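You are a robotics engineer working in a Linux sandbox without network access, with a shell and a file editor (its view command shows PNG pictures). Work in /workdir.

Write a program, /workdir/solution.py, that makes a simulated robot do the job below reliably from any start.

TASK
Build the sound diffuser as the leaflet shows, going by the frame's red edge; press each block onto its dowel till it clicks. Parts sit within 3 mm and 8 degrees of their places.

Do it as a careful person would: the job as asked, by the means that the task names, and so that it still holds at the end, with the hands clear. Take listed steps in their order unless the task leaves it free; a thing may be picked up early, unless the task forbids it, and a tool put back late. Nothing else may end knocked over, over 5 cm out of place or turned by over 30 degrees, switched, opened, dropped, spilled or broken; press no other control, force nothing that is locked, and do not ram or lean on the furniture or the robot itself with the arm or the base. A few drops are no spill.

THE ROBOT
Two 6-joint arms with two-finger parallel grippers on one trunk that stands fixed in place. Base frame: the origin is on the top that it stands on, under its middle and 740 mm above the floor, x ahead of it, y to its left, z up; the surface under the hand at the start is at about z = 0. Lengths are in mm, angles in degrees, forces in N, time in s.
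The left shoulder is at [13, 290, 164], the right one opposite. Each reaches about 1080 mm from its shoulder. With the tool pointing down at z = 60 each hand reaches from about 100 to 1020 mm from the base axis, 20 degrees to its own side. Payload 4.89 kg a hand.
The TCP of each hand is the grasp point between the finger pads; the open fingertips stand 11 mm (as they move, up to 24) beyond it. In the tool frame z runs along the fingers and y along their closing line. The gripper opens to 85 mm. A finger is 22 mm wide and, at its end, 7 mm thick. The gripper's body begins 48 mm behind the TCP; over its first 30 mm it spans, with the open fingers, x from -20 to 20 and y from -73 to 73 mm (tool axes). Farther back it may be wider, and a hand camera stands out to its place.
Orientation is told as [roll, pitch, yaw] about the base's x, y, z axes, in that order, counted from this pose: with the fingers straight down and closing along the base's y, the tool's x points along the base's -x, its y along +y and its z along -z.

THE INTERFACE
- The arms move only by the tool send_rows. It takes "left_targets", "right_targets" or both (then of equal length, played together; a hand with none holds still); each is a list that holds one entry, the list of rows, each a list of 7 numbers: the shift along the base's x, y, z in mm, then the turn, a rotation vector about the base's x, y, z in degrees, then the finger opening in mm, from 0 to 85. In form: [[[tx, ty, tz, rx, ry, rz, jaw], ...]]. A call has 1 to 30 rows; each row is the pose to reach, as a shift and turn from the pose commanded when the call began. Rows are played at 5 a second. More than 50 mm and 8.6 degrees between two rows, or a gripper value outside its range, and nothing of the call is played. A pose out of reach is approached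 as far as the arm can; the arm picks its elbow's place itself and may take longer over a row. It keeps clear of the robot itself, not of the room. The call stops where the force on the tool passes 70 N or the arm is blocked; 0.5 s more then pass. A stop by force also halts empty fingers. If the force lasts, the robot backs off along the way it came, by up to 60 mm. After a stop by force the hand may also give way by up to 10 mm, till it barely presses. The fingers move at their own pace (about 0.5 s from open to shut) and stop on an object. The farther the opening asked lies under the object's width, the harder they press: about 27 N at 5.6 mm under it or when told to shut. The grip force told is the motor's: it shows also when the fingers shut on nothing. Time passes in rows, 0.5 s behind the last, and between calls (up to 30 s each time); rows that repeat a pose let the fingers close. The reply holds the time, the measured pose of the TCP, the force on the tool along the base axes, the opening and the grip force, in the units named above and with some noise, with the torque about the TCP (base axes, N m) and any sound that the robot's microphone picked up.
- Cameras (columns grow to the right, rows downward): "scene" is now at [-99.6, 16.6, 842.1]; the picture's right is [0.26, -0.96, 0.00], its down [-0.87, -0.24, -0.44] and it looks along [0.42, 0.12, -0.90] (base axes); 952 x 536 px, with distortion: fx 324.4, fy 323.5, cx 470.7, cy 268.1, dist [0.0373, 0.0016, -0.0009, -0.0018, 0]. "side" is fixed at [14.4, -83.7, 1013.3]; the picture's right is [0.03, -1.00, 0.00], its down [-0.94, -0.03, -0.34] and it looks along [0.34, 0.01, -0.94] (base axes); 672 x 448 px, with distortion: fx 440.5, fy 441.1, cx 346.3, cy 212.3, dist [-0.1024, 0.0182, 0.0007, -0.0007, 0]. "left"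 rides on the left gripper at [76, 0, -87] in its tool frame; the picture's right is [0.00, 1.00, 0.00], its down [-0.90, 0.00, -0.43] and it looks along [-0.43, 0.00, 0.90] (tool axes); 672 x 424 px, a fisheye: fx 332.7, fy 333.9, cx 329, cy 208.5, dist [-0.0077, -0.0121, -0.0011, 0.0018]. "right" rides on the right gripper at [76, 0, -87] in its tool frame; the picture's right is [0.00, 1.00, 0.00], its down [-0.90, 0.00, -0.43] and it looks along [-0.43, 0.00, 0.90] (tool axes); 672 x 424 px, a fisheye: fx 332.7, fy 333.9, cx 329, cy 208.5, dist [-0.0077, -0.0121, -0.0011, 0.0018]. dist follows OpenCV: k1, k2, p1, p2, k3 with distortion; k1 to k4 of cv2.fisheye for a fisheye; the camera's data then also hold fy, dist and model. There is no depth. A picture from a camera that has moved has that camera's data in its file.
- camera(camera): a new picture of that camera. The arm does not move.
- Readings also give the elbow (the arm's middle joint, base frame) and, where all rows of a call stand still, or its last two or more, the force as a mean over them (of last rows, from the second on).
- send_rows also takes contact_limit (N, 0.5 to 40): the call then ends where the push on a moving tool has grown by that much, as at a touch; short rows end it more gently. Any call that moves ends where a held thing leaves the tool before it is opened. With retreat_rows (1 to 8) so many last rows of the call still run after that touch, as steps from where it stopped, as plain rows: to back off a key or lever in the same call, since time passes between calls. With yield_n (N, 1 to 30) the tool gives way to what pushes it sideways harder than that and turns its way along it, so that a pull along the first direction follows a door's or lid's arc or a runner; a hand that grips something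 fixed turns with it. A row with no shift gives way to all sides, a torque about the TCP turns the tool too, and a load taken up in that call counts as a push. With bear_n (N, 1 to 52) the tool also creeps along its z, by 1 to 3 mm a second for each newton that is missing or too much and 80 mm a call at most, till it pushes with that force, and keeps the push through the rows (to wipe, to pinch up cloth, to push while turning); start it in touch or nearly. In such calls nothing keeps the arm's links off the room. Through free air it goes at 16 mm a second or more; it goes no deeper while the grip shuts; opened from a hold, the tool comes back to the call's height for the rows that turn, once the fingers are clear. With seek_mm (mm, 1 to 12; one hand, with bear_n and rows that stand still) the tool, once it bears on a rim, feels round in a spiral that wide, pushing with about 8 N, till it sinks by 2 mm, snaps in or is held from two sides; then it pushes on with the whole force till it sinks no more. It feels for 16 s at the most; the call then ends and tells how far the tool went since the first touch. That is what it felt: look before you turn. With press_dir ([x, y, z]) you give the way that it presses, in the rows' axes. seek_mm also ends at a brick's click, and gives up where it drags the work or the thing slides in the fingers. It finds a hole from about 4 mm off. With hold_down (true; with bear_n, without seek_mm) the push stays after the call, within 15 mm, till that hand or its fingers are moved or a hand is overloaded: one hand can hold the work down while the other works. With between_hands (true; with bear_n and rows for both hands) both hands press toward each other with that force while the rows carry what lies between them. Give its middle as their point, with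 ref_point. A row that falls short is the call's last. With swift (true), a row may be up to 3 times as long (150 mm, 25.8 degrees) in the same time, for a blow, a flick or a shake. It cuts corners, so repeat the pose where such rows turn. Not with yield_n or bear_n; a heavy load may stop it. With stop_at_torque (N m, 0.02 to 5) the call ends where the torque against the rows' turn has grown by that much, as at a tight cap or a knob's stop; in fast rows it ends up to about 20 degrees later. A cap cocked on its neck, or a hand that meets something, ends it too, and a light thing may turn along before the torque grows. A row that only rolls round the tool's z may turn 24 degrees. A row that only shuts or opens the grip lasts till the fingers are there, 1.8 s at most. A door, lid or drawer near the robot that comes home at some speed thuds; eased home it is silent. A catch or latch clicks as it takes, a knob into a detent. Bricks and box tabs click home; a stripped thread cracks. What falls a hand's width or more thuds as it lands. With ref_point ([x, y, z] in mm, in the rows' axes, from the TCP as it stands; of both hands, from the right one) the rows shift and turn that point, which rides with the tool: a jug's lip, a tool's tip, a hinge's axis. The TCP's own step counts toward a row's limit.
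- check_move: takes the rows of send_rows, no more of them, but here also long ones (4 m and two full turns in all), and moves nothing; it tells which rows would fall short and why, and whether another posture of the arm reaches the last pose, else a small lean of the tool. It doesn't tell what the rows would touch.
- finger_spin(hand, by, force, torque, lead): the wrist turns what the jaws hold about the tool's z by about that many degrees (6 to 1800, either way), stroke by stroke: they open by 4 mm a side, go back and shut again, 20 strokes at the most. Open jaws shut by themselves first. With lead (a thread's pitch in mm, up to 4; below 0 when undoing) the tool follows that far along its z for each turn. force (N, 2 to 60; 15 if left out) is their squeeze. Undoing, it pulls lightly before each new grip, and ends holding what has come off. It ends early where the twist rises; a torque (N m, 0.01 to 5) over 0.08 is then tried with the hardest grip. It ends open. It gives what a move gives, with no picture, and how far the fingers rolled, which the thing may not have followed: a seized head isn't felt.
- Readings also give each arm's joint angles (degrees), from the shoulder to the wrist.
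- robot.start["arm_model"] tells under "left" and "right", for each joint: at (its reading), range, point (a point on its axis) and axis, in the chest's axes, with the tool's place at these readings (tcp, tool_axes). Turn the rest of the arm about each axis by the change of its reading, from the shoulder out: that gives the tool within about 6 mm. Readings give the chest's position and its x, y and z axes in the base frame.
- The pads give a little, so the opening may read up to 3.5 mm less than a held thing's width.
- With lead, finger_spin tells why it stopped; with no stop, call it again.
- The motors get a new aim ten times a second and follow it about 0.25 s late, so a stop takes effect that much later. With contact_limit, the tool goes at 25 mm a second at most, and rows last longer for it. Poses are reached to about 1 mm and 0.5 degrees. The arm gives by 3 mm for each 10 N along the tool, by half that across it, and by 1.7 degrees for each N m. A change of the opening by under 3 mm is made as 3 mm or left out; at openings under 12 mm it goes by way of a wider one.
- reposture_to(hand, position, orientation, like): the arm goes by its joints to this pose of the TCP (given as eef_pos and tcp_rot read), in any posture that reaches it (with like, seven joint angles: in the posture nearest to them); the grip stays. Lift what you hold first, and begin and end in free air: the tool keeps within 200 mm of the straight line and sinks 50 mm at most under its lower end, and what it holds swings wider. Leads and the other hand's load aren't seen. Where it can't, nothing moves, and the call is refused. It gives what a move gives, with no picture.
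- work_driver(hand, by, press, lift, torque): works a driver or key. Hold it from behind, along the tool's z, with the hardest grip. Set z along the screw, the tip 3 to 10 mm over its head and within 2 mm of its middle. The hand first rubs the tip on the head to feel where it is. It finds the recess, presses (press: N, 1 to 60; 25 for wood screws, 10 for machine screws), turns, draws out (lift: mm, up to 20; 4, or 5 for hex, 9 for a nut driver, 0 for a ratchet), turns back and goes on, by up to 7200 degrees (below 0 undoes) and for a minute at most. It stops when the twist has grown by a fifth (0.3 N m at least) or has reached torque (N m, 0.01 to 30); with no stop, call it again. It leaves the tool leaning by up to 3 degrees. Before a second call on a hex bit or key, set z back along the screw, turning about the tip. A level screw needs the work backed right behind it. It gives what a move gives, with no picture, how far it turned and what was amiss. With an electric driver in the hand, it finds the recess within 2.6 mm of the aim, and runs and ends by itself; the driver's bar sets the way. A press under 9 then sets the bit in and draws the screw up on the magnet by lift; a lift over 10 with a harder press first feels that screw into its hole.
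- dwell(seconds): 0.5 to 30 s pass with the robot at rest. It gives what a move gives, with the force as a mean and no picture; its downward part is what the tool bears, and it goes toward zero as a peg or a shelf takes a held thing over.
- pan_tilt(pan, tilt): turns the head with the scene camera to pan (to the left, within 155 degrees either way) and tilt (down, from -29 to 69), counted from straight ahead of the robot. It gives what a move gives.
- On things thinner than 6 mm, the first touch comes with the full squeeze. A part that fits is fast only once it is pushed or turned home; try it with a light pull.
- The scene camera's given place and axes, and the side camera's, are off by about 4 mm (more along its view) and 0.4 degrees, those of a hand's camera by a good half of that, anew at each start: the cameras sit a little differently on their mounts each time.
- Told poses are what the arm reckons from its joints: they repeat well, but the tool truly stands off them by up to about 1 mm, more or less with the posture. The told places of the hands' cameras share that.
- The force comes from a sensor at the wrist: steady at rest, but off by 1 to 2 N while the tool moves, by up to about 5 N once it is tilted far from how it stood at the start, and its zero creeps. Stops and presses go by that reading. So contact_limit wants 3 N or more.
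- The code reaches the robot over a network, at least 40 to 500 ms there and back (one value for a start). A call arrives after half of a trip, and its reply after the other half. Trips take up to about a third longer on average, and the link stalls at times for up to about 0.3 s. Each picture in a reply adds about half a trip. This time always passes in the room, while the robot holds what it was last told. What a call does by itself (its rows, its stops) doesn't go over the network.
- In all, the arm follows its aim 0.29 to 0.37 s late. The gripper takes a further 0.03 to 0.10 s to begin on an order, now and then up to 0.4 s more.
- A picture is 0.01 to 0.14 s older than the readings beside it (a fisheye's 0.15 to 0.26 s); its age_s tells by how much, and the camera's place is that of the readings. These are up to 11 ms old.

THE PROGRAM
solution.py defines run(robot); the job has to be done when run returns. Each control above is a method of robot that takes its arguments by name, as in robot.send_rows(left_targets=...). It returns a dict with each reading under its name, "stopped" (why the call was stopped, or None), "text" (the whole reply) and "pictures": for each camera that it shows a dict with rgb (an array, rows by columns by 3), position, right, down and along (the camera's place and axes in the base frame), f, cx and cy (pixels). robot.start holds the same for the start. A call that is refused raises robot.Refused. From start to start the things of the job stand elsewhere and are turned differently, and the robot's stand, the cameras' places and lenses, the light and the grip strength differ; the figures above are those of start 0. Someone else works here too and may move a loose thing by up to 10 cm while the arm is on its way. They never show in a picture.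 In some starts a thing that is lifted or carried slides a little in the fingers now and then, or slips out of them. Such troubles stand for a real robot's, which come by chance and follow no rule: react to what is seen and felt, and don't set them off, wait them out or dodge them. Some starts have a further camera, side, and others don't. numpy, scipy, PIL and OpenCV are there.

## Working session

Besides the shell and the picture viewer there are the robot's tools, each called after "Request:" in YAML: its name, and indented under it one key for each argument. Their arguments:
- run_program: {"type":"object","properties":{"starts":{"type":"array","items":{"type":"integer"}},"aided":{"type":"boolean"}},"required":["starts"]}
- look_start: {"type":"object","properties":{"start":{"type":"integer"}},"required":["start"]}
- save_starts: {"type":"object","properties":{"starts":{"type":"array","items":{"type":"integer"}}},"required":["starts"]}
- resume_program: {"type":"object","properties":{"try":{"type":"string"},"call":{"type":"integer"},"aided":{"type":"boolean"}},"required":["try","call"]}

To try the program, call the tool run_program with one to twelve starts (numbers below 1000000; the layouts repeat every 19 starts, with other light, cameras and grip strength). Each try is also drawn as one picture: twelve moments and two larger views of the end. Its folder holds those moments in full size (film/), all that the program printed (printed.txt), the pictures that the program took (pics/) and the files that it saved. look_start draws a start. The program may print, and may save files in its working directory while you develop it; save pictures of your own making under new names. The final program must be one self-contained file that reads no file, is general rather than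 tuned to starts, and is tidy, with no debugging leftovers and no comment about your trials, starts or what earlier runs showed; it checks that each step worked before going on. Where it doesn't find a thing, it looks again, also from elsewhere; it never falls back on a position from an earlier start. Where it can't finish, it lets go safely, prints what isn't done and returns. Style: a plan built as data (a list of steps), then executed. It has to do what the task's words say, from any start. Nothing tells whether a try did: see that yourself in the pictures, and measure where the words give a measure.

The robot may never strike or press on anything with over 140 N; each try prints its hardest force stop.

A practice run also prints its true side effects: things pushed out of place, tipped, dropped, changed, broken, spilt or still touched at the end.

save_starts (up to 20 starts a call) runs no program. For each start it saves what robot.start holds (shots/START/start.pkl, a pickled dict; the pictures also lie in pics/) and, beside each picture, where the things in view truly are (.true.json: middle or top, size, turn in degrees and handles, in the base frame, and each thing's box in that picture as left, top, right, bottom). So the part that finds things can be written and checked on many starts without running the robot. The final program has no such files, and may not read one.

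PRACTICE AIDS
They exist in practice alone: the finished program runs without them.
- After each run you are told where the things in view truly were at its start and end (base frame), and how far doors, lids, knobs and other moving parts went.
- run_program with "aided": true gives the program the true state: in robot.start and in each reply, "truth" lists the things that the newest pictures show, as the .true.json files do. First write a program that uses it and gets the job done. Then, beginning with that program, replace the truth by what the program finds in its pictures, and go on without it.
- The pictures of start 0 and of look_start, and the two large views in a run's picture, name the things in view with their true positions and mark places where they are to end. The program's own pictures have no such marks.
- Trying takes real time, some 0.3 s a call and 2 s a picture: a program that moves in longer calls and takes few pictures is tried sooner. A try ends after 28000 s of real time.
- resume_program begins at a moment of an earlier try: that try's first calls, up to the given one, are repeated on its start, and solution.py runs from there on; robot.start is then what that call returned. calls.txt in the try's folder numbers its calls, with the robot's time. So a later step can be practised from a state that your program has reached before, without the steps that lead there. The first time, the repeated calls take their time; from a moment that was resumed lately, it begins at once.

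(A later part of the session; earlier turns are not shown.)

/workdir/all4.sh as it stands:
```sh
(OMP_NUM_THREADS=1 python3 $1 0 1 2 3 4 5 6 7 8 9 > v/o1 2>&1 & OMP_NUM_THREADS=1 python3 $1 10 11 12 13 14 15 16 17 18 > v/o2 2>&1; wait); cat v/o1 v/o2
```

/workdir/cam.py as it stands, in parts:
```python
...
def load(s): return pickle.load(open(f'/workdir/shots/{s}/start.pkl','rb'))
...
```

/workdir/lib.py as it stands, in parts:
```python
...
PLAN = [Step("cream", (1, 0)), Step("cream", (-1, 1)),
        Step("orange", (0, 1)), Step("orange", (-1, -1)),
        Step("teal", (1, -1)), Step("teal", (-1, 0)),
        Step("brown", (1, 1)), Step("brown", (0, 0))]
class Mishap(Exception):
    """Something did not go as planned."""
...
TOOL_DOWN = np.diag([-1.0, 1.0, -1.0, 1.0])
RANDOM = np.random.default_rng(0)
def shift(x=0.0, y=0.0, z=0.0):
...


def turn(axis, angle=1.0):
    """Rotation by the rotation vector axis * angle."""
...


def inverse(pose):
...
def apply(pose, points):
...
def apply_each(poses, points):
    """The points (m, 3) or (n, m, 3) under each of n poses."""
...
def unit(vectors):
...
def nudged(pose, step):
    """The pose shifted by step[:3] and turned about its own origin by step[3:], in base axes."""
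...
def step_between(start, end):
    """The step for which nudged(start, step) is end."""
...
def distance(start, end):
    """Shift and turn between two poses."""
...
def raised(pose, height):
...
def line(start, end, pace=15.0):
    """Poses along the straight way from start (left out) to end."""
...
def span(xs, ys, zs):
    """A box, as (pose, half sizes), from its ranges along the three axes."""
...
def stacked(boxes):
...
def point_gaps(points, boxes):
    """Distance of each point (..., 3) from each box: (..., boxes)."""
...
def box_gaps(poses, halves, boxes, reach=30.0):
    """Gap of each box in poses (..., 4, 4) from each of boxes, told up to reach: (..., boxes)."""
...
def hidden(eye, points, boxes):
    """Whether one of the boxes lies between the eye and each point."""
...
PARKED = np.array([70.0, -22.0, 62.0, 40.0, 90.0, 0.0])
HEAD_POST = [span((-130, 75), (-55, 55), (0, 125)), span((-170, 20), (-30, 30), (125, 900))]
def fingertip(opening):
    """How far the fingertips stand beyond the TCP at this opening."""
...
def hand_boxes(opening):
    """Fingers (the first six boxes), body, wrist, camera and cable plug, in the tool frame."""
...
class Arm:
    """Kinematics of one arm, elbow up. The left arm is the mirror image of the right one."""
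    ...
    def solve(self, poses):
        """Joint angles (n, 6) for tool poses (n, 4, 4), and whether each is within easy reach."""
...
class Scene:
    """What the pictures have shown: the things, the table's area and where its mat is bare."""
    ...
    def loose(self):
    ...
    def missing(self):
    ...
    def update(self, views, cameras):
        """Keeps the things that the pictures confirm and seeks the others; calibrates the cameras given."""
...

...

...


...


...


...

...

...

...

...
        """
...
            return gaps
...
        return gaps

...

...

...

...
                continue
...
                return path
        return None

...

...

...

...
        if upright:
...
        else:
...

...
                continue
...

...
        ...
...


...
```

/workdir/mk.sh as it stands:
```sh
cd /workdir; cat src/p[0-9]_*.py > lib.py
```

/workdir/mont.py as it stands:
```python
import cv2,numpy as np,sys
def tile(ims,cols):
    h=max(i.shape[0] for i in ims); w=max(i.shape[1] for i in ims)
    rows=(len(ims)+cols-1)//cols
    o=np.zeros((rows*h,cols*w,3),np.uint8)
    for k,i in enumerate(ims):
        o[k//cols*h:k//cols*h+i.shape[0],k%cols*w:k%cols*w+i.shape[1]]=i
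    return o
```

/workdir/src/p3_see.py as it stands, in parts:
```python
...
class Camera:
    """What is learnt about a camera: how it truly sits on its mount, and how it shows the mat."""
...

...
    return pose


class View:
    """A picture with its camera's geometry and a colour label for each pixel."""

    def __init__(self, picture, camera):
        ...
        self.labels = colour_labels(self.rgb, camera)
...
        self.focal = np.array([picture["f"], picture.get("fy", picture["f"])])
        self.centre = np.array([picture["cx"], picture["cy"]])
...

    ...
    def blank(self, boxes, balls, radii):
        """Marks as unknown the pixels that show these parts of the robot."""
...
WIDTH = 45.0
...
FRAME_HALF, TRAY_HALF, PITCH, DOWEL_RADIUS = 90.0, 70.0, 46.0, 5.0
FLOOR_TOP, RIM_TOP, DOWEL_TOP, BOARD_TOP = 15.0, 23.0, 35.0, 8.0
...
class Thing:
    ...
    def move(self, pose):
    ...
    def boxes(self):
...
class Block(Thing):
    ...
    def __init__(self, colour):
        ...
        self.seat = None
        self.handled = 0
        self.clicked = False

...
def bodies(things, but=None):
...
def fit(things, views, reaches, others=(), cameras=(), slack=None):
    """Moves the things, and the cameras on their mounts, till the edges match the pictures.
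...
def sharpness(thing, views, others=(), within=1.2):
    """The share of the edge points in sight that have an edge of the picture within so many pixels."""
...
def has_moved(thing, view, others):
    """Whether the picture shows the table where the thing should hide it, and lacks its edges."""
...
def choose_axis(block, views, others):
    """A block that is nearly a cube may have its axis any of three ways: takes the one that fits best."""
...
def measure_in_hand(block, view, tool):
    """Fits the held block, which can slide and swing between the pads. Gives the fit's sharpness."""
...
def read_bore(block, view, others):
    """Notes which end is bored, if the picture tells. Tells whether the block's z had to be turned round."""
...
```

```bash
cd /workdir && cat > src/p4_hand.py <<'E'

# ---------------------------------------------------------------- moving a hand

OPEN, GRIP = 85.0, 30.0


def paced(start, path, speed):
    """Picks the poses of a dense path that make rows of at most speed mm, easing in and out."""
    path = [start] + list(path)
    steps = np.array([distance(a, b) for a, b in zip(path, path[1:])])
    along = np.concatenate([[0], np.cumsum(np.maximum(steps[:, 0] / speed, steps[:, 1] / 7.0) + 1e-6)])
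    weights = np.array([0.5] + [1.0] * max(int(np.ceil(along[-1] - 1.3)), 0) + [0.55, 0.25])
    poses = []
    for mark in np.cumsum(weights) / weights.sum() * along[-1]:
        k = min(np.searchsorted(along, mark), len(path) - 1)
        part = (mark - along[k - 1]) / (along[k] - along[k - 1])
        poses.append(nudged(path[k - 1], step_between(path[k - 1], path[k]) * part))
    return poses


class Hand:
    """One arm with its gripper and camera.

    aim is the pose that it was last told. It holds the block held, whose pose from the tool is in_hand.
    """

    def __init__(self, robot, name):
        self.robot, self.name = robot, name
        self.arm, self.camera = Arm(name, robot.start), Camera()
        self.reply = robot.start
        self.aim, self.opening = self.pose, OPEN
        self.lens = inverse(self.pose) @ told_pose(robot.start["pictures"][name])
        self.parking = self.arm.poses(PARKED[None])[0]
        self.held = self.in_hand = None
        self.clicked = False

    @property
    def pose(self):
        pose = shift(*self.reply[f"{self.name}_eef_pos"])
        pose[:3, :3] = Rotation.from_euler("xyz", self.reply[f"{self.name}_tcp_rot"], degrees=True).as_matrix()
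        return pose @ TOOL_DOWN

    @property
    def joints(self):
        return np.delete(self.reply[f"{self.name}_joint angles"], 2)

    @property
    def gap(self):
        return self.reply[f"{self.name}_finger_gap"]

    @property
    def parked(self):
        return distance(self.aim, self.parking)[0] < 20

    @property
    def gripping(self):
        return abs(self.gap - WIDTH) < 3.5

    def balls(self):
        """Balls that cover the whole arm and the gripper as they stand, and their radii."""
        chains = [(centres[0], radii) for centres, radii in self.arm.balls(self.joints[None])]
        chains.append((apply(self.pose, [[0, 0, -20], [35, 0, -105]]), np.array([80.0, 80.0])))
        return [np.concatenate(part) for part in zip(*chains)]

    def send(self, poses, **options):
        """Plays the poses as rows. Tells whether they ran to their end."""
        while poses:
            count = 1
            while count < min(len(poses), 30) and distance(self.aim, poses[count])[1] < 150:
                count += 1
            rows = [[*map(float, step_between(self.aim, pose)), float(self.opening)] for pose in poses[:count]]
            self.reply = self.robot.send_rows(**{f"{self.name}_targets": [rows]}, **options)
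            self.clicked |= any(word in row for row in self.reply["text"].splitlines()
                                if row.startswith("heard") for word in ("snap", "click"))
            if self.reply["stopped"]:
                self.aim = self.pose
                return False
            self.aim, poses = poses[count - 1], poses[count:]
        return True

    def follow(self, path, speed=45.0):
        """Follows a path through free air to its end."""
        for _ in range(3):
            if not self.send(paced(self.aim, path, speed) + path[-1:]):
                raise Mishap(f"the {self.name} hand was {self.reply['stopped']}")
            off, askew = distance(self.pose, path[-1])
            if off < 1.5 and askew < 1.0:
                return
            self.aim, path = self.pose, path[-1:]
            if off > 25 or askew > 8:
                break
        raise Mishap(f"the {self.name} hand fell short of its goal")

    def straight(self, goal, speed=25.0):
        self.follow(line(self.aim, goal), speed)

    def feel(self, goal, limit, pace=5.0):
        """Goes slowly toward the goal. Tells whether it was stopped on the way."""
        return not self.send(line(self.aim, goal, pace), contact_limit=limit)

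    def align(self, point, goal, tolerance=0.2):
        """Trims the pose till a point that rides with the tool stands over its place for the goal."""
        for _ in range(4):
            step = step_between(self.pose @ point, goal @ point)
            if np.linalg.norm(step[:2]) < tolerance and np.linalg.norm(step[3:]) < 0.6:
                return
            self.send([nudged(self.aim @ point, step * [1, 1, 1, 0.5, 0.5, 0.5]) @ inverse(point)] * 2)

    def press(self, force):
        """Pushes along the fingers with this force."""
        self.send([self.aim] * 8, bear_n=force)
        self.aim = self.pose

    def set_jaw(self, opening):
        self.opening = opening
        self.send([self.aim] * 2)

E
python3 - <<'E'
s=open('src/p3_see.py').read()
s=s.replace('''class View:
''','''def told_pose(picture):
    pose = shift(*picture["position"])
    pose[:3, :3] = np.transpose([picture["right"], picture["down"], picture["along"]])
    return pose


class View:
''')
s=s.replace('''        self.told = shift(*picture["position"])
        self.told[:3, :3] = np.transpose([picture["right"], picture["down"], picture["along"]])
''','''        self.told = told_pose(picture)
''')
open('src/p3_see.py','w').write(s)
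E
cat > src/p6_plan.py <<'E'

# ---------------------------------------------------------------- planning moves

OVERLAP = 19.0
BACK_OFF = 70.0
RELEASE = 58.0
SAFE_LEVEL = 310.0
QUARTERS = np.array([turn(Z, angle) for angle in range(0, 360, 90)])
BOARDS = span((-900, 900), (-900, 900), (-100, BOARD_TOP))
UNSEEN_LEAFLET = span((420, 900), (-900, 900), (0, 275))

Pick = namedtuple("Pick", "hand grasp opening")


def top_grasps(block):
    """Tool poses, from the block, that take it squarely by its top."""
    return QUARTERS @ shift(z=block.height / 2 + fingertip(WIDTH) - OVERLAP) @ TOOL_DOWN


def side_grasps(block, slants, backs=(8, 15, 22)):
    """Tool poses, from the block, with the fingers on two long faces and slanted from its axis."""
    reach = block.height / 2 - 18
    grasps = np.array([quarter @ shift(z=along) @ turn(Y, slant) @ TOOL_DOWN @ shift(z=-back)
                       for quarter, slant, back, along in itertools.product(
                           QUARTERS, slants, backs, np.linspace(-reach, reach, 2 * int(reach / 15) + 1))])
    return grasps[box_gaps(inverse(grasps), block.half, stacked(hand_boxes(WIDTH)[6:])).min(1) > 4]


def seat_of(block, place):
    """The pose of a block on the dowel at this place, from the frame."""
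    return shift(*np.multiply(place, PITCH), FLOOR_TOP + block.height / 2)


class Planner:
    """Chooses poses and ways that the arms reach without touching anything. Only one arm works at a time."""

    def __init__(self, scene, hands):
        self.scene, self.hands = scene, hands
        self.whim = 0.0

    def cheapest(self, costs):
        """Indices of the finite costs, least first. After mishaps whim shuffles them a little."""
        order = np.argsort(costs + self.whim * RANDOM.normal(size=len(costs)))
        return order[np.isfinite(costs[order])]

    def clearance(self, hand, poses, opening, but=None, in_hand=None):
        """The least gap from everything except but, which rides in the hand if in_hand is given.

        It is told up to 30 mm, and is minus infinity for a pose out of reach.
        """
        gaps = np.full(len(poses), -np.inf)
        joints, reached = hand.arm.solve(poses)
        if not reached.any():
            return gaps
        poses, (root, forearm, wrist) = poses[reached], hand.arm.balls(joints[reached])
        unseen = [UNSEEN_LEAFLET] * (self.scene.leaflet.pose is None)
        things = stacked(self.scene.boxes(but) + HEAD_POST + unseen + [BOARDS])
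        parts = stacked(hand_boxes(opening) + ([] if in_hand is None else [(in_hand, but.half)]))
        other = next(other for other in self.hands if other is not hand)
        idle = [(np.broadcast_to(centres, (len(poses), *centres.shape[1:])), radii)
                for centres, radii in other.arm.balls(PARKED[None])]
        least = [box_gaps(poses[:, None] @ parts[0], parts[1], things)]
        for centres, radii in ((root[0][:, 4:], root[1][4:]), forearm, wrist):
            least.append(point_gaps(centres, things) - radii[:, None] - 4)
        for centres, radii in (root, forearm, idle[0]):
            least.append(point_gaps(apply_each(inverse(poses), centres), parts) - radii[:, None] - 4)
        for (centres, radii), (others, sizes) in ((wrist, root), *itertools.product((forearm, wrist), idle)):
            least.append(np.linalg.norm(centres[:, :, None] - others[:, None], axis=-1) - radii[:, None] - sizes - 4)
        gaps[reached] = np.min([part.min((1, 2)) for part in least], 0)
        return gaps

    def least_clearance(self, hand, poses, moves, opening, but=None, least=3.0):
        """As clearance, for each pose under all the moves (lift, back off); minus infinity if below least."""
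        gaps = np.full(len(poses), np.inf)
        for lift, back in moves:
            left = gaps >= least
            moved = raised(poses[left], lift) @ shift(z=-back)
            gaps[left] = np.minimum(gaps[left], self.clearance(hand, moved, opening, but))
        return np.where(gaps >= least, gaps, -np.inf)

    def route(self, hand, start, goal, opening, block=None, in_hand=None):
        """The lowest clear way that goes up, across by the joints, and down; None if there is none."""

        def gaps(path):
            return self.clearance(hand, np.array(path), opening, block, in_hand)

        first, last = np.minimum(gaps([start, goal]) - 2, 18)
        lowest = min(start[2, 3], goal[2, 3]) if self.scene.certain else SAFE_LEVEL
        for level in np.arange(lowest, 520, 25):
            ends = [raised(pose, max(level - pose[2, 3], 0)) for pose in (start, goal)]
            joints, reached = hand.arm.solve(ends)
            if not reached[1] or not np.isfinite(last):
                continue
            across = list(hand.arm.poses(np.linspace(*joints, int(np.ptp(joints, axis=0).max() / 2.5) + 2)))
            up, down = line(start, ends[0]), line(ends[1], goal)
            path = up + across[1:] + down
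            away = np.linalg.norm(np.array(path)[:, None, :3, 3] - [start[:3, 3], goal[:3, 3]], axis=-1)
            if (gaps(path) >= np.minimum((0.15 * away + [first, last]).min(1), 18)).all():
                return path
        return None

    def effort(self, hand, poses):
        """A cost for the way from where the hand is to each pose."""
        turns = np.abs(hand.arm.solve(poses)[0] - hand.joints)
        return turns @ [1, 1, 1, 0.5, 0.5, 0.3] / 150

    def picks(self, block, grasps, costs=0.0):
        """The ways to take the block by one of the grasps, best first."""
        poses = block.pose @ grasps
        usable = (poses[:, 2, 2] < -0.3) & (np.abs(poses[:, 2, 1]) < 0.75)
        costs = (costs + 3 * np.abs(poses[:, 2, 1]))[usable]
        grasps, poses = grasps[usable], poses[usable]
        options, totals = [], []
        for hand in self.hands:
            shut = self.least_clearance(hand, poses, [(0, 0), (20, 0), (50, 0), (90, 0)], WIDTH, block)
            approach = [(0, back) for back in np.linspace(0, BACK_OFF, 5)] + [(40, BACK_OFF)]
            for opening, narrowness in ((76.0, 0.0), (63.0, 0.6), (55.0, 1.6)):
                left = np.isfinite(shut)
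                gaps = np.minimum(shut[left], self.least_clearance(hand, poses[left], approach, opening, block))
                options += [Pick(hand, grasp, opening) for grasp in grasps[left]]
                totals += [costs[left] + narrowness - 0.3 * np.minimum(gaps, 12) + self.effort(hand, poses[left])]
        return [options[index] for index in self.cheapest(np.concatenate(totals))]

    def seats(self, hand, block, in_hand, place):
        """The turns of the block on its dowel, as poses from the frame, that the hand can make; best first."""
        frame = self.scene.frame.pose
        seats = seat_of(block, place) @ QUARTERS
        poses = frame @ seats @ inverse(in_hand)
        gaps = np.minimum(self.least_clearance(hand, poses, [(0, 0), (60, 0), (140, 0)], RELEASE, block, 1.0),
                          self.least_clearance(hand, raised(poses, 15), [(0, 0)], 0.0, block, 1.0))
        over_frame = poses[:, :2, 0] @ apply(frame, [0, 0, 0])[:2] - (poses[:, :2, 0] * poses[:, :2, 3]).sum(1)
        return seats[self.cheapest(0.3 * self.effort(hand, poses) - 0.2 * np.minimum(gaps, 8) - over_frame / PITCH)]

    def rests(self, hand, block, in_hand, spots, upright):
        """Poses on the spots, upright or lying, where the hand can leave the block and take it again; best first."""
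        if upright:
            postures, again = [shift(z=block.height / 2)], top_grasps(block)
        else:
            postures = shift(z=WIDTH / 2) @ turn(Y, 90) @ QUARTERS
            again = QUARTERS @ np.array([turn(Y, 45), turn(Y, -45)])[:, None] @ TOOL_DOWN @ shift(z=-22)
        rests = [turn(Z, yaw) @ posture for posture in postures for yaw in range(0, 360, 20)
                 if (posture @ inverse(in_hand))[2, 2] < 0.05 and abs((posture @ inverse(in_hand))[2, 1]) < 0.3]
        rests = np.array([shift(*spot) @ rest for spot in spots for rest in rests]).reshape(-1, 4, 4)
        poses = rests @ inverse(in_hand)
        joints, reached = hand.arm.solve(poses)
        start = hand.arm.solve([block.pose @ inverse(in_hand)])[0]
        costs = (np.abs(joints - start) @ [1, 1, 1, 0.5, 0.5, 0.3] / 150 + np.abs(joints[:, 4] - 90) / 100
                 + np.linalg.norm(rests[:, :2, 3] - block.pose[:2, 3], axis=1) / 150)
        order = self.cheapest(np.where(reached, costs, np.inf))
        leaving = [(4, back) for back in np.linspace(0, BACK_OFF, 4)] + [(50, 0), (50, BACK_OFF)]
        for batch in np.array_split(order, len(order) // 40 + 1):
            for index in batch[self.least_clearance(hand, poses[batch], leaving, 70.0, block) > 3]:
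                retaken = rests[index] @ again.reshape(-1, 4, 4)
                if self.least_clearance(hand, retaken, [(5, 0), (5, BACK_OFF)], 76.0, block).max() > 5:
                    yield rests[index]

    def viewpoints(self, block):
        """(hand, tool pose) from which the camera sees an end of the block closely, best first."""
        screens = bodies(self.scene.things(), block) + HEAD_POST
        options, totals = [], []
        turns = np.array([turn(Z, yaw) @ turn(Y, tilt) @ TOOL_DOWN for yaw in range(0, 360, 30) for tilt in (0, 25, -25)])
        for end, swing, rise, reach in itertools.product((1, -1), (0, -25, 25), (0.7, 1.3), (175, 230)):
            face = apply(block.pose, np.array([[0, 0, 0], [1, 1, 0], [1, -1, 0], [-1, 1, 0], [-1, -1, 0]]) * 18
                         + end * block.height / 2 * Z)
            normal = end * block.pose[:3, 2]
            way = unit(apply(turn(Z, swing), normal) + rise * Z)
            eye = face[0] + reach * way
            if way @ normal < 0.55 or way[2] < 0.3 or hidden(eye, face, screens).any():
                continue
            for hand in self.hands:
                sideways, down, along = (-way @ (turns @ hand.lens)[:, :3, :3]).T
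                poses = turns[(np.abs(sideways) < 0.6 * along) & (np.abs(down + 0.12 * along) < 0.25 * along)].copy()
                poses[:, :3, 3] = eye - poses[:, :3, :3] @ hand.lens[:3, 3]
                roomy = self.clearance(hand, poses, hand.opening) > 20
                options += [(hand, pose) for pose in poses[roomy]]
                totals += [reach / 100 - 4 * way @ normal + self.effort(hand, poses[roomy])]
        return [options[index] for index in self.cheapest(np.concatenate([[]] + totals))]

    def leeway(self, block, seat, level):
        """The small shift from the seat that best clears the neighbours whose tops reach this level."""
        taller = [(rider.seat, rider.half + 200 * Z) for rider in self.scene.frame.riders
                  if FLOOR_TOP + rider.height > level - 1]
        if level <= DOWEL_TOP or not taller:
            return np.eye(4)
        shifts = np.array([shift(x, y) for x, y in itertools.product(np.linspace(-2, 2, 9), repeat=2)])
        gaps = box_gaps(shifts @ seat, block.half, stacked(taller), 3.0)
        return shifts[np.argmin(np.exp(-2 * gaps).sum(1) + 0.004 * np.linalg.norm(shifts[:, :2, 3], axis=1))]

E
cat > src/p7_work.py <<'E'

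# ---------------------------------------------------------------- the work

# Tool poses for a survey, as (x, y, z, yaw) of the left hand; the right hand's are mirrored about y = 50.
NEAR_TOUR = [(300, 285, 300, 90), (280, 285, 330, 0), (300, 285, 300, -90),
             (300, 50, 250, -90), (300, 50, 300, 0), (300, 50, 250, 90)]
WIDE_TOUR = [(240, 150, 330, 30), (420, 480, 380, 90), (520, 430, 380, 0), (400, 330, 380, -60),
             (330, 110, 340, 150), (260, 20, 320, -140)]
DITHER = [(0, 0), (0, 0), (0.9, 0), (0, 0.9), (-0.9, 0), (0, -0.9), (1.5, 1.5), (-1.5, 1.5), (-1.5, -1.5), (1.5, -1.5)]
MOVES_PER_STEP = 16


class Builder:
    """Carries out the steps. Whatever goes amiss raises Mishap, and recover then looks at everything anew."""

    def __init__(self, robot):
        self.robot = robot
        self.hands = [Hand(robot, "right"), Hand(robot, "left")]
        self.scene = Scene()
        self.planner = Planner(self.scene, self.hands)
        self.calibrated = False

    # ---- going and looking

    def travel(self, hand, goal):
        """Takes the hand to the goal, the other hand parked. Tells whether there was a clear way."""
        other = next(other for other in self.hands if other is not hand)
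        start = hand.aim
        path = self.planner.route(hand, start, goal, WIDTH if hand.held else hand.opening, hand.held, hand.in_hand)
        if path is None:
            return False
        self.park(other)
        hand.follow(path, 35.0 if hand.held else 45.0)
        return True

    def park(self, hand):
        if not hand.parked:
            path = self.planner.route(hand, hand.aim, hand.parking, hand.opening)
            if path is None:
                raise Mishap(f"the {hand.name} hand has no clear way back")
            hand.follow(path)

    def rise(self, hand, level):
        """Lifts the hand straight up to the level, or as far as it reaches."""
        path = line(hand.aim, raised(hand.aim, max(level - hand.aim[2, 3], 0)))
        hand.follow([hand.aim] + [pose for pose, reached in zip(path, hand.arm.solve(path)[1]) if reached], 30.0)

    def picture(self, hand):
        view = View(self.robot.camera(camera=hand.name)["pictures"][hand.name], hand.camera)
        other = next(other for other in self.hands if other is not hand)
        (root, root_radii), (balls, radii) = hand.arm.balls(hand.joints[None])[0], other.balls()
        fingers = [(hand.pose @ pose, half) for pose, half in hand_boxes(min(hand.gap, OPEN))[:7]]
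        view.blank(fingers, np.vstack([root[0], balls]), np.concatenate([root_radii, radii]))
        return view

    def look(self, hand):
        """A new picture, in which the held block is measured and the other things are checked."""
        view, block = self.picture(hand), hand.held
        if block:
            block.pose = hand.pose @ hand.in_hand
            if not hand.gripping or measure_in_hand(block, view, hand.pose) < 0.4:
                raise Mishap(f"the {block.name} is not in the hand as it should be")
            hand.in_hand = inverse(hand.pose) @ block.pose
        for thing in self.scene.things():
            if self.scene.certain and thing is not block and has_moved(thing, view, self.scene.things()):
                raise Mishap(f"the {thing.name} has moved")
        return view

    def refit(self, thing, view, slack):
        fit([thing], [view], (10, 6, 3, 2, 2), self.scene.things(), slack=slack)
        if sharpness(thing, [view], self.scene.things(), 2.0) < 0.5:
            raise Mishap(f"the {thing.name} is not where it was")

    def survey(self):
        """Looks over the table till all things are found: with one hand, with both, and from elsewhere."""
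        self.scene.certain = False
        for tour in (NEAR_TOUR, NEAR_TOUR + WIDE_TOUR, WIDE_TOUR + NEAR_TOUR):
            views = []
            for hand in sorted(self.hands, key=lambda hand: (hand.parked, hand.name)):
                side = 1 if hand.name == "left" else -1
                for x, y, z, yaw in tour:
                    if self.travel(hand, shift(x, 50 + side * (y - 50), z) @ turn(Z, side * yaw) @ TOOL_DOWN):
                        views.append(self.picture(hand))
            self.scene.update(views, [] if self.calibrated else [hand.camera for hand in self.hands])
            if self.scene.certain:
                self.calibrated = True
                return
        raise Mishap("not found: " + ", ".join(thing.name for thing in self.scene.missing()))

    def inspect(self, block):
        """Looks closely at an end of the block, to learn which end is bored."""
        seen_from = []
        for hand, pose in self.planner.viewpoints(block):
            eye = (pose @ hand.lens)[:3, 3]
            if any(np.linalg.norm(eye - earlier) < 110 for earlier in seen_from) or not self.travel(hand, pose):
                continue
            view = self.look(hand)
            self.refit(block, view, [3] * 6)
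            read_bore(block, view, self.scene.things())
            seen_from.append(eye)
            if block.bore_known or len(seen_from) == 3:
                return

    # ---- handling a block

    def take(self, block, pick):
        """Grips the block and lifts it. Tells whether it did; it does not if a close look changes the plan."""
        hand = pick.hand
        hand.opening = pick.opening
        if not self.travel(hand, block.pose @ pick.grasp @ shift(z=-BACK_OFF)):
            raise Mishap(f"there is no clear way to the {block.name}")
        view, planned = self.look(hand), block.pose
        self.refit(block, view, [4] * 6)
        choose_axis(block, [view], self.scene.things())
        read_bore(block, view, self.scene.things())
        off, askew = distance(planned, block.pose)
        if off > 4 or askew > 6:
            return False
        goal = block.pose @ pick.grasp
        hand.straight(goal @ shift(z=-BACK_OFF))
        block.handled += 1
        if hand.feel(goal, 6.0):
            self.withdraw(hand)
            raise Mishap(f"the fingers met something on the way to the {block.name}")
        hand.set_jaw(GRIP)
        if not hand.gripping:
            hand.set_jaw(pick.opening)
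            self.withdraw(hand)
            raise Mishap(f"the fingers did not close on the {block.name}")
        hand.held, hand.in_hand = block, inverse(hand.pose) @ block.pose
        hand.straight(raised(hand.aim, 35), 15.0)
        self.look(hand)
        return True

    def withdraw(self, hand):
        hand.straight(hand.aim @ shift(z=-BACK_OFF))

    def let_go(self, hand, opening):
        hand.held.pose = hand.pose @ hand.in_hand
        hand.held = hand.in_hand = None
        hand.set_jaw(opening)

    def set_down(self, hand):
        """Leaves the held block on the bare mat: upright if the hand can, or else lying."""
        block = hand.held
        spots = self.scene.spots(block)
        rests = (rest for upright in (True, False)
                 for rest in itertools.islice(self.planner.rests(hand, block, hand.in_hand, spots, upright), 25))
        rest = next((rest for rest in rests if self.travel(hand, raised(rest, 30) @ inverse(hand.in_hand))), None)
        if rest is None:
            raise Mishap(f"there is no room to set down the {block.name}")
        self.look(hand)
        hand.straight(raised(rest, 10) @ inverse(hand.in_hand))
        touched = hand.feel(raised(rest, -8) @ inverse(hand.in_hand), 4.0, 2.0)
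        if not (touched and hand.gripping and abs((hand.pose @ hand.in_hand - rest)[2, 3]) < 6):
            raise Mishap(f"the {block.name} did not come to rest on the mat")
        self.let_go(hand, 70.0)
        self.withdraw(hand)

    def lower(self, hand, seat, dither):
        """Lowers the held block past its neighbours and onto its dowel. Tells whether it went all the way."""
        block, frame = hand.held, self.scene.frame
        foot = hand.in_hand @ shift(z=-block.height / 2)
        tops = {FLOOR_TOP + rider.height for rider in frame.riders
                if np.abs(rider.seat - seat)[:2, 3].max() < 1.5 * PITCH}

        def pose_at(height, level):
            aside = shift(*dither, height - FLOOR_TOP) @ self.planner.leeway(block, seat, level)
            return frame.pose @ aside @ seat @ inverse(hand.in_hand)

        for level in sorted(tops | {DOWEL_TOP}, reverse=True):
            if level > (hand.pose @ foot)[2, 3] + 3:
                continue
            if hand.feel(pose_at(level + 4, level), 6.0):
                return False
            hand.align(foot, pose_at(level + 4, level))
            if hand.feel(raised(hand.aim, -9), 5.0, 1.5):
                return False
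        hand.feel(raised(hand.aim, FLOOR_TOP - 4 - (hand.pose @ foot)[2, 3]), 8.0, 2.5)
        return hand.gripping and (hand.pose @ foot)[2, 3] < FLOOR_TOP + 6

    def mount(self, hand, place):
        """Sets the held block onto the dowel at this place, lets go and presses it home."""
        block, frame = hand.held, self.scene.frame
        above = max([DOWEL_TOP] + [FLOOR_TOP + rider.height for rider in frame.riders]) + 22 - FLOOR_TOP
        seat = next((seat for seat in self.planner.seats(hand, block, hand.in_hand, place)
                     if self.travel(hand, raised(frame.pose @ seat, above) @ inverse(hand.in_hand))), None)
        if seat is None:
            raise Mishap(f"the {block.name} cannot be brought over its dowel")
        for dither in DITHER:
            self.refit(frame, self.look(hand), [5, 5, 1.0, 0.1, 0.1, 3])
            if self.lower(hand, seat, dither):
                break
            hand.straight(raised(hand.aim, 7), 5.0)
        else:
            block.bore_known = False
            raise Mishap(f"the {block.name} does not go onto its dowel")
        self.let_go(hand, RELEASE)
        block.seat = seat
        frame.riders.append(block)
        frame.move(frame.pose)
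        hand.straight(raised(hand.aim, OVERLAP + 22))
        self.press_home(hand, block)

    def press_home(self, hand, block):
        """Presses on the block's top with the shut fingers, ever harder till it clicks."""
        top = block.pose @ shift(z=block.height / 2 + fingertip(0.0)) @ QUARTERS @ TOOL_DOWN
        top = min(top, key=lambda pose: distance(pose, hand.aim)[1])
        if not hand.clicked:
            hand.set_jaw(0.0)
            hand.straight(raised(top, 10))
            hand.feel(raised(top, -8), 8.0, 2.5)
        for force in (25.0, 38.0, 52.0, 52.0):
            if not hand.clicked:
                hand.press(force)
        block.clicked, hand.clicked = hand.clicked, False
        hand.opening = OPEN
        hand.straight(raised(top, 60))

    # ---- choosing what to do

    def mounting_pick(self, block, place):
        """A way to take the upright block from which the same hand can set it onto its dowel."""
        picks = self.planner.picks(block, top_grasps(block)) if block.upright else []
        return next((pick for pick in picks if self.can_get_to(block, pick)
                     and len(self.planner.seats(pick.hand, block, inverse(pick.grasp), place))), None)

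    def moving_pick(self, block, upright):
        """A way to take the block from which the same hand can leave it on the bare mat, upright or lying."""
        grasps = side_grasps(block, range(-165, 181, 15))
        pick_slant = np.degrees(np.arccos(np.clip(-(block.pose @ grasps)[:, 2, 2], -1, 1)))
        rest_slant = np.degrees(np.arccos(-grasps[:, 2, 2] if upright else np.abs(grasps[:, 0, 2] + grasps[:, 1, 2])))
        backed = np.linalg.norm(grasps[:, :2, 3], axis=1) / np.maximum(np.linalg.norm(grasps[:, :2, 2], axis=1), 0.1)
        costs = (pick_slant ** 2 + rest_slant ** 2) / 1500 + np.abs(grasps[:, 2, 3]) / 25 + backed / 12
        spots, usable = self.scene.spots(block), rest_slant < 91
        return next((pick for pick in self.planner.picks(block, grasps[usable], costs[usable])[:80]
                     if next(self.planner.rests(pick.hand, block, inverse(pick.grasp), spots, upright), None) is not None
                     and self.can_get_to(block, pick)), None)

    def can_get_to(self, block, pick):
        goal = block.pose @ pick.grasp @ shift(z=-BACK_OFF)
        return self.planner.route(pick.hand, pick.hand.aim, goal, pick.opening) is not None

    def move_aside(self, block):
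        """Moves the block to the bare mat, upright if that can be done. Tells whether there was a way."""
        if not (block.bore_known or block.upright):
            self.inspect(block)
        pick = self.moving_pick(block, upright=True) or self.moving_pick(block, upright=False)
        if pick and self.take(block, pick):
            self.set_down(pick.hand)
        return pick is not None

    def advance(self, step):
        """Makes one move toward the step: mounts a block, stands one up, or clears the way to one."""
        blocks = sorted((block for block in self.scene.loose() if block.colour == step.colour),
                        key=lambda block: (block.handled // 4, not block.upright))
        for block in blocks:
            pick = self.mounting_pick(block, step.place)
            if pick:
                if self.take(block, pick):
                    self.mount(pick.hand, step.place)
                return
            if self.move_aside(block):
                return
        neighbours = [other for other in self.scene.loose() if other not in blocks]
        neighbours.sort(key=lambda other: distance(other.pose, blocks[0].pose)[0])
        if not any(self.move_aside(other) for other in neighbours[:3]):
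            raise Mishap(f"no {step.colour} block can be reached")

    def recover(self):
        """Gets the hands empty and clear, and finds all things anew."""
        self.scene.certain = False
        for hand in self.hands:
            if hand.held and not hand.gripping:
                self.let_go(hand, RELEASE)
            self.rise(hand, SAFE_LEVEL if self.calibrated else 400.0)
            if hand.held:
                self.set_down(hand)
            hand.opening = OPEN
        self.survey()

    def filled(self, place):
        return any(np.allclose(rider.seat[:2, 3], np.multiply(place, PITCH)) for rider in self.scene.frame.riders)

    def carry_out(self, step):
        """Tells whether the step got done."""
        self.planner.whim = 0.0
        for _ in range(MOVES_PER_STEP):
            try:
                if not self.scene.certain:
                    self.recover()
                if self.filled(step.place):
                    return True
                self.advance(step)
            except (Mishap, self.robot.Refused) as mishap:
                print(f"{step.colour} at {step.place}: {mishap}")
                self.scene.certain = False
                self.planner.whim += 0.15
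        return False


def run(robot):
    builder = Builder(robot)
    steps = list(PLAN)
    while steps and builder.carry_out(steps[0]):
        steps.pop(0)
    for hand in builder.hands:
        builder.park(hand)
    print("Not done:", steps)
E
sed -i 's/        self.handled = 0/        self.handled = 0\n        self.clicked = False/' src/p3_see.py
cat > t9.py <<'E'
from tl import *
import sys,time,pickle
class R:
    class Refused(Exception): pass
for s in map(int,sys.argv[1:]):
    r=R(); r.start=dict(cam.load(s)); B=Builder(r)
    old=pickle.load(open(f'v/scene{s}.pkl','rb')); B.scene=B.planner.scene=sc=old
    for h in B.hands:
        h.aim=h.parking; r.start[f'{h.name}_joint angles']=np.insert(PARKED,2,0)
    out=[]
    for b,step in zip(sc.blocks,PLAN):
        t0=time.time(); o=b.colour[:2]+':'
        if b.upright:
            p=B.mounting_pick(b,step.place); o+='M%s%d'%(p.hand.name[0],p.opening) if p else 'M-'
        if not b.upright or not p:
            o+='v%d'%len(B.planner.viewpoints(b))
            for flip in ((0,1) if not b.upright else (0,)):
                if flip: b.pose=b.pose@turn(X,180)
                p=B.moving_pick(b,True); k='U'
                if not p: p=B.moving_pick(b,False); k='L'
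                o+=',%s%s%d/%.0f'%(k,p.hand.name[0],p.opening,np.degrees(np.arccos(-(b.pose@p.grasp)[2,2]))) if p else ',NONE'
        out.append(o+('(%.0fs)'%(time.time()-t0) if time.time()-t0>6 else ''))
        b.pose=None
    print(s,*out,flush=True)
E
sh mk.sh; time sh all4.sh t9.py
```

```text
/workdir/lib.py:1418: RuntimeWarning: invalid value encountered in arccos
  rest_slant = np.degrees(np.arccos(-grasps[:, 2, 2] if upright else np.abs(grasps[:, 0, 2] + grasps[:, 1, 2])))
0 cr:Ml76 cr:Mr76 or:v42,Ll76/15,Ul76/45 or:v27,Ur76/30,Lr76/15 te:Ml76 te:v73,Ur63/60,Ur76/15 br:v18,Ul76/15,Ul76/30 br:Mr76
1 cr:Ml76 cr:Mr76 or:v34,Lr76/0,Ur76/45(20s) or:v34,NONE,NONE te:v83,Ur63/30,Ur55/30 te:Ml76 br:v74,Ul76/45,Ul76/30 br:v100,Ur76/30,Ur76/30
2 cr:M-v128,Ul76/31(12s) cr:M-v182,Ur76/0 or:v26,NONE,NONE or:v38,Lr76/1,Ur76/45(17s) te:v65,Ur76/45,Ur76/30 te:Ml76 br:v66,Ur76/30,Ur76/15(6s) br:v64,Ul76/45,Ul76/15
3 cr:Mr63 cr:Ml76 or:v24,NONE,NONE(27s) or:v59,Ur76/45,Ur76/45 te:Mr76 te:Ml76 br:v73,Ul76/0,Ul76/45 br:v56,Ur76/27,Ur76/20
4 cr:M-v72,Ul63/31 cr:Mr76 or:v63,Ur76/42,Ur76/51 or:v19,NONE,NONE te:v111,Ur76/30,Ur76/45(6s) te:Ml76 br:v45,Ur76/15,Ur76/45 br:v62,Ul76/45,Ul76/15
5 cr:Ml76 cr:Mr76 or:v0,Ll76/0,Ll76/0(21s) or:v52,Lr76/0,Ur76/15(11s) te:Ml76 te:v84,Ur63/45,Ur76/30 br:Mr76 br:v58,Ul76/39,Ll76/24(22s)
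6 cr:Ml76 cr:Mr76 or:v65,Lr76/22,Ur76/50(21s) or:v22,Ll55/15,Ul63/30 te:v73,Ur76/45,Ur76/30 te:Ml76 br:v93,Ul76/30,Ul76/0 br:v95,Ur76/45,Ur76/45
7 cr:Mr76 cr:Ml63 or:v28,Ll76/1,Ll76/1(24s) or:v26,Lr76/1,Ur76/46(13s) te:Ml76 te:v68,Ur76/45,Ur76/30 br:v67,Ur76/45,Ur76/30 br:v97,Ul76/45,Ul76/45
8 cr:M-v183,Ur76/7 cr:M-v110,Ul76/16 or:v0,Ll76/1,Ll76/1(23s) or:v79,Ll76/0,Ur76/15(13s) te:Ml76 te:v121,Ur76/30,Ur76/30 br:v109,Ur76/45,Ur76/45 br:v34,Ul76/25,Ul76/20
9 cr:M-v84,Ul63/31(11s) cr:M-v196,Ur76/3 or:v48,Lr76/45,Ur76/45 or:v40,Ul76/30,Ll76/30 te:v113,Ur76/30,Ur76/30 te:Ml76 br:v70,Ul76/45,Ul76/15 br:v115,Ur76/45,Ur76/45
/workdir/lib.py:1418: RuntimeWarning: invalid value encountered in arccos
  rest_slant = np.degrees(np.arccos(-grasps[:, 2, 2] if upright else np.abs(grasps[:, 0, 2] + grasps[:, 1, 2])))
10 cr:Mr76 cr:M-v120,Ul76/16(14s) or:v45,Lr76/0,Ur76/45(13s) or:v4,Ll63/0,Ll63/0(18s) te:v62,Ur76/45,Ur76/30 te:Ml76 br:v34,Ul76/45,Ul76/15 br:v19,Ur76/30,Ur76/15
11 cr:Mr76 cr:Ml76 or:v37,Ul76/15,Ul76/30 or:v17,Ur76/30,Ur63/30(9s) te:v106,Lr63/1,Ur76/30 te:Ml76 br:v92,Ul76/45,Ul76/30 br:v114,Ur76/45,Ur76/45
12 cr:M-v146,Ul76/15(8s) cr:Mr76 or:v34,Ur76/30,Ur76/15(7s) or:v12,Ll76/0,Ll76/0(10s) te:v98,Ur76/15,Ur76/45 te:Ml76 br:v92,Ur76/30,Ur76/45 br:v9,Ul76/1,Ul76/30
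13 cr:Ml76 cr:Mr76 or:v19,Ur76/30,Ur76/30 or:v19,NONE,NONE(33s) te:Ml76 te:v71,Ur76/44,Ur76/16 br:v79,Ul76/45,Ul76/45 br:v60,Ur76/15,Ur76/30
14 cr:Ml76 cr:Mr76 or:v63,Ll76/12,Ul76/42(12s) or:v79,Ur76/40,Lr76/13 te:Ml76 te:v80,Ur76/45,Ur76/30 br:v46,Ur76/15,Ur76/30 br:v15,Ul76/15,Ul76/30
15 cr:Ml76 cr:Mr76 or:v9,Ul76/30,Ul76/15 or:v45,Lr76/0,Ur76/45(11s) te:Ml76 te:v51,Ur76/45,Ur76/30 br:v128,Ur76/45,Ur76/45 br:v108,Ul76/30,Ul76/45
16 cr:M-v198,Ul76/30 cr:Mr76 or:v45,Ur76/30,Lr76/0(19s) or:v6,Ll55/1,Ll55/1 te:v122,Ur76/30,Ur76/45 te:Ml76 br:v113,Ur76/30,Ur76/30 br:v82,Ul76/45,Ul76/45
17 cr:Mr76 cr:M-v102,NONE or:v41,Ul76/30,Ul76/45(11s) or:v63,Lr76/15,Ur76/45(17s) te:Ml76 te:v110,Ur55/30,Ur63/30 br:v67,Ur76/44,Ur76/46 br:Ml76
18 cr:Mr76 cr:M-v209,Ul76/17(13s) or:v57,Ur76/30,Ur63/15(6s) or:v35,NONE,NONE te:Ml76 te:v110,Ur76/30,Ur76/30(8s) br:v84,Ur76/45,Ur76/30 br:v47,Ul76/45,Ul76/1
real	6m9.329s
user	11m36.562s
sys	0m1.121s
```

```bash
cd /workdir && wc -l src/*.py | tail -1; cat > t10.py <<'E'
from tl import *
import sys,time,pickle
class R:
    class Refused(Exception): pass
def setup(s):
    r=R(); r.start=dict(cam.load(s)); B=Builder(r)
    B.scene=B.planner.scene=pickle.load(open(f'v/scene{s}.pkl','rb'))
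    for h in B.hands:
        h.aim=h.parking; r.start[f'{h.name}_joint angles']=np.insert(PARKED,2,0)
    return B
if __name__=='__main__':
  for s,k in ((1,3),(2,2),(3,2),(4,3),(13,3),(17,1),(18,3),(2,0),(8,0),(12,0)):
    B=setup(s); sc=B.scene; b=sc.blocks[k]
    for o in sc.blocks[:k]: o.pose=None
    G=side_grasps(b,range(-165,181,15)); P=b.pose@G; u=(P[:,2,2]<-.3)&(np.abs(P[:,2,1])<.75); P=P[u]
    print(s,b.colour,b.pose[:3,3].round(),'axis',b.pose[:3,2],len(P),'picks',len(B.planner.picks(b,G)),'top',len(B.planner.picks(b,top_grasps(b))),'near',sorted((round(float(box_gaps(b.pose[None],b.half,stacked(o.boxes()[:1]),60)[0,0])),o.name[:2]) for o in sc.things() if o is not b)[:2])
    for h in B.hands:
        J,ok=h.arm.solve(P); g=B.planner.clearance(h,P,55,b)
        T=stacked(sc.boxes(b)+[BOARDS]); pa=stacked(hand_boxes(55)); gh=box_gaps(P[:,None]@pa[0],pa[1],T).min((1,2))
        i=g.argmax(); print('    ',h.name,'reach',ok.sum(),'best %.1f'%g.max(),'hand-only ok',(gh>3).sum(),'both',((gh>3)&ok).sum(),'all',(g>3).sum(),J[i].round())
E
python3 t10.py
```

```text
 1495 total
1 orange [250. 319.  30.] axis [0.99 0.11 0.  ] 158 picks 0 top 0 near [(27, 'te'), (41, 'br')]
     right reach 158 best -3.8 hand-only ok 25 both 25 all 0 [ 71.  43.  78. 128. 104.  64.]
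     left reach 38 best -4.4 hand-only ok 25 both 0 all 0 [ -8.   7. 133.  95.  92.  -1.]
2 orange [231. 339.  31.] axis [1.   0.04 0.01] 158 picks 0 top 0 near [(35, 'br'), (39, 'te')]
     right reach 158 best -7.9 hand-only ok 60 both 60 all 0 [  55.   61.   43.   74.   56. -137.]
     left reach 40 best -5.8 hand-only ok 60 both 0 all 0 [-14. -32. 158. 111.  94. 169.]
3 orange [195. 320.  30.] axis [0.44 0.9  0.09] 174 picks 27 top 0 near [(21, 'br'), (60, 'br')]
     right reach 80 best 13.7 hand-only ok 89 both 49 all 12 [ 74.  39.  91. 149. 103.   7.]
     left reach 44 best 6.0 hand-only ok 89 both 15 all 2 [ 57.  -4. 158. 129. 136. 135.]
4 orange [171. 367.  31.] axis [0.59 0.81 0.  ] 158 picks 0 top 0 near [(58, 'br'), (60, 'br')]
     right reach 112 best -15.6 hand-only ok 136 both 104 all 0 [ 78.  45.  99. 186. 107.  18.]
     left reach 25 best -4.1 hand-only ok 136 both 18 all 0 [-56.   2. 148.  90.  92.  -1.]
13 orange [163. 301.  31.] axis [-1.    0.    0.01] 158 picks 48 top 0 near [(44, 'te'), (60, 'br')]
     right reach 158 best 9.7 hand-only ok 110 both 110 all 22 [  75.   41.   81.  125.  104. -105.]
     left reach 34 best -0.9 hand-only ok 110 both 14 all 0 [ -3.  -7. 149.  96.  92.  -3.]
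17 cream [300. 259.  28.] axis [ 0.01 -0.    1.  ] 108 picks 0 top 0 near [(31, 'br'), (31, 'te')]
     right reach 96 best -0.6 hand-only ok 3 both 3 all 0 [ 70.  42.  84. 131. 119. -99.]
     left reach 69 best -7.4 hand-only ok 3 both 0 all 0 [ 21.  -8. 148. 137. 105. -81.]
18 orange [228. 328.  31.] axis [0.09 1.   0.01] 158 picks 0 top 0 near [(14, 'br'), (60, 'br')]
     right reach 118 best 1.7 hand-only ok 34 both 16 all 0 [ 66.  41.  83. 139.  85. -18.]
     left reach 78 best 0.7 hand-only ok 34 both 12 all 0 [ 22. -19. 157. 128. 119. -71.]
2 cream [136. 263.  27.] axis [-0.26  0.01  0.97] 114 picks 51 top 9 near [(44, 'fr'), (44, 'or')]
     right reach 84 best 16.5 hand-only ok 31 both 26 all 14 [ 72.  35.  91. 129.  89. -92.]
     left reach 27 best 5.3 hand-only ok 31 both 6 all 4 [ 18. -16. 149. 103.  92.   4.]
8 cream [ 188. -251.   27.] axis [-0.24  0.    0.97] 114 picks 78 top 9 near [(60, 'br'), (60, 'br')]
     right reach 36 best 14.3 hand-only ok 33 both 8 all 8 [ 23. -31. 158. 125.  96.  -2.]
     left reach 87 best 14.3 hand-only ok 33 both 30 all 22 [ 67.  33.  95. 135.  88. -88.]
12 cream [190. 274.  27.] axis [-0.2  -0.01  0.98] 120 picks 69 top 9 near [(60, 'br'), (60, 'br')]
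     right reach 110 best 13.9 hand-only ok 40 both 40 all 25 [ 72.  38.  87. 129. 101.  45.]
     left reach 41 best 10.5 hand-only ok 40 both 14 all 8 [ 28. -29. 159. 127. 104. -33.]
```

```bash
cd /workdir && cat > t11.py <<'E'
from t10 import *
def terms(B,hand,poses,opening,but):
    joints,_=hand.arm.solve(poses); root,forearm,wrist=hand.arm.balls(joints); sc=B.scene
    th=stacked(sc.boxes(but)+[BOARDS]); hp=stacked(HEAD_POST); parts=stacked(hand_boxes(opening))
    other=[o for o in B.hands if o is not hand][0]
    idle=[(np.broadcast_to(c,(len(poses),*c.shape[1:])),r) for c,r in other.arm.balls(PARKED[None])]
    T={'hand':box_gaps(poses[:,None]@parts[0],parts[1],th)}
    for n,(c,r) in zip(('root','fore','wrist'),((root[0][:,4:],root[1][4:]),forearm,wrist)):
        T[n+'-thing']=point_gaps(c,th)-r[:,None]-4; T[n+'-post']=point_gaps(c,hp)-r[:,None]-4
    for n,(c,r) in zip(('root','fore','idle'),(root,forearm,idle[0])): T['hand-'+n]=point_gaps(apply_each(inverse(poses),c),parts)-r[:,None]-4
    for n,((c,r),(o,z)) in zip(['wrist-root']+['idle%d'%i for i in range(6)],((wrist,root),*itertools.product((forearm,wrist),idle))): T[n]=np.linalg.norm(c[:,:,None]-o[:,None],axis=-1)-r[:,None]-z-4
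    return {n:t.min((1,2)) for n,t in T.items()},joints
if __name__=='__main__':
  for s,k in ((1,3),(2,2),(4,3),(17,1),(18,3)):
    B=setup(s); sc=B.scene; b=sc.blocks[k]
    for o in sc.blocks[:k]: o.pose=None
    G=side_grasps(b,range(-165,181,15)); P=b.pose@G; P=P[(P[:,2,2]<-.3)&(np.abs(P[:,2,1])<.75)]
    print(s,b.pose[:3,3].round(),b.pose[:3,2],[(o.name[:2],o.pose[:3,3].round().tolist()) for o in sc.blocks if o is not b and o.pose is not None and distance(o.pose,b.pose)[0]<150])
    for h in B.hands:
        T,J=terms(B,h,P,55,b); m=np.min(list(T.values()),0); seen=set()
        for i in np.argsort(-m):
            key=tuple(P[i,:3,:3].round(1).ravel())
            if key in seen: continue
            seen.add(key)
            print('   ',h.name,P[i,:3,2],J[i].round(),h.arm.solve(P[i:i+1])[1],{n:round(t[i]) for n,t in T.items() if t[i]<8})
            if len(seen)==3: break
E
python3 t11.py
```

```text
1 [250. 319.  30.] [0.99 0.11 0.  ] [('te', [273.0, 245.0, 55.0]), ('br', [368.0, 284.0, 30.0])]
    right [ 0.26  0.03 -0.96] [ 71.  43.  78. 128. 104.  64.] [ True] {'hand': 5, 'fore-post': -4}
    right [ 0.26  0.03 -0.96] [  71.   43.   78.  128.  104. -116.] [ True] {'hand': 5, 'fore-post': -4}
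    right [-0.7  -0.07 -0.71] [  54.   63.   39.   69.   59. -142.] [ True] {'hand': -4}
    left [-0.7  -0.07 -0.71] [ -8.   7. 133.  95.  92. 179.] [False] {'hand': -4}
    left [-0.7  -0.07 -0.71] [ -8.   7. 133.  95.  92.  -1.] [ True] {'hand': -4}
    left [-0.86 -0.09 -0.5 ] [ -8.  19. 125.  84.  92.  -1.] [ True] {'hand': -6}
2 [231. 339.  31.] [1.   0.04 0.01] [('te', [274.0, 255.0, 56.0]), ('br', [328.0, 364.0, 30.0])]
    right [-0.7  -0.01 -0.71] [  55.   61.   43.   74.   56. -137.] [ True] {'hand': -8}
    right [-0.7  -0.01 -0.71] [55. 61. 43. 74. 56. 43.] [ True] {'hand': -8}
    right [-0.49 -0.   -0.87] [  58.   54.   55.   93.   65. -128.] [ True] {'hand': -9}
    left [ 0.01  0.02 -1.  ] [-16. -45. 161. 117.  91. 166.] [False] {'hand': -5, 'wrist-root': 1}
    left [-0.25  0.01 -0.97] [-14. -32. 158. 111.  94. 169.] [ True] {'hand': -6}
    left [-0.7  -0.01 -0.71] [ -9.   4. 136.  95.  96. 176.] [False] {'hand': -8}
4 [171. 367.  31.] [0.59 0.81 0.  ] [('te', [271.0, 284.0, 56.0]), ('br', [317.0, 350.0, 30.0])]
    right [-0.51 -0.7  -0.5 ] [  68.   85.    0.   26.   78. -173.] [False] {'hand': -13, 'root-post': -7, 'fore-post': -14}
    right [-0.51 -0.7  -0.5 ] [68. 85.  0. 26. 78.  7.] [False] {'hand': -4, 'root-post': -7, 'fore-post': -14}
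    right [ 0.42  0.57 -0.7 ] [ 78.  45.  99. 186. 107.  18.] [ True] {'fore-post': -6, 'wrist-post': 7, 'hand-idle': -16}
    left [-0.42 -0.57 -0.71] [-57. -17. 153.  91.  92. 178.] [False] {'hand-root': -4}
    left [-0.51 -0.7  -0.5 ] [-56.   2. 148.  90.  92.  -1.] [ True] {'hand': -4, 'hand-root': -1}
    left [-0.51 -0.7  -0.5 ] [-56.   2. 148.  90.  92. 179.] [False] {'hand': -13}
17 [300. 259.  28.] [ 0.01 -0.    1.  ] [('or', [194.0, 270.0, 31.0]), ('te', [309.0, 178.0, 56.0]), ('br', [379.0, 260.0, 70.0])]
    right [ 0.48 -0.1  -0.87] [ 70.  42.  84. 131. 119. -99.] [ True] {'hand': 5, 'fore-post': -1}
    right [ 0.48 -0.1  -0.87] [ 70.  42.  84. 131. 119.  81.] [ True] {'hand': 5, 'fore-post': -1}
    right [ 0.25 -0.05 -0.97] [ 65.  40.  83. 127. 104.  76.] [ True] {'hand': -3}
    left [ 0.05  0.26 -0.96] [ 21.  -8. 148. 137. 105. -81.] [ True] {'hand': -7}
    left [ 0.05  0.26 -0.96] [ 21.  -8. 148. 137. 105.  99.] [ True] {'hand': -7}
    left [-0.18 -0.85 -0.5 ] [-39.   3. 150. 100.  57.  22.] [ True] {'hand': -8}
18 [228. 328.  31.] [0.09 1.   0.01] [('br', [328.0, 293.0, 30.0])]
    right [ 0.02  0.26 -0.96] [ 66.  41.  83. 139.  85. -18.] [ True] {'hand': 4, 'fore-post': 2}
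    right [ 0.02  0.26 -0.96] [ 66.  41.  83. 139.  85. 162.] [ True] {'hand': 4, 'fore-post': 2}
    right [ 0.05  0.5  -0.86] [ 64.  40.  95. 164.  80. 162.] [ True] {'hand': 1}
    left [ 0.02  0.26 -0.96] [  4. -36. 161. 125. 105. -91.] [False] {'hand': 4, 'wrist-root': 4}
    left [ 0.02  0.26 -0.96] [  4. -36. 161. 125. 105.  89.] [False] {'hand': 4, 'wrist-root': 4}
    left [ 0.05  0.5  -0.86] [ 22. -19. 157. 128. 119. -71.] [ True] {'hand': 1}
```

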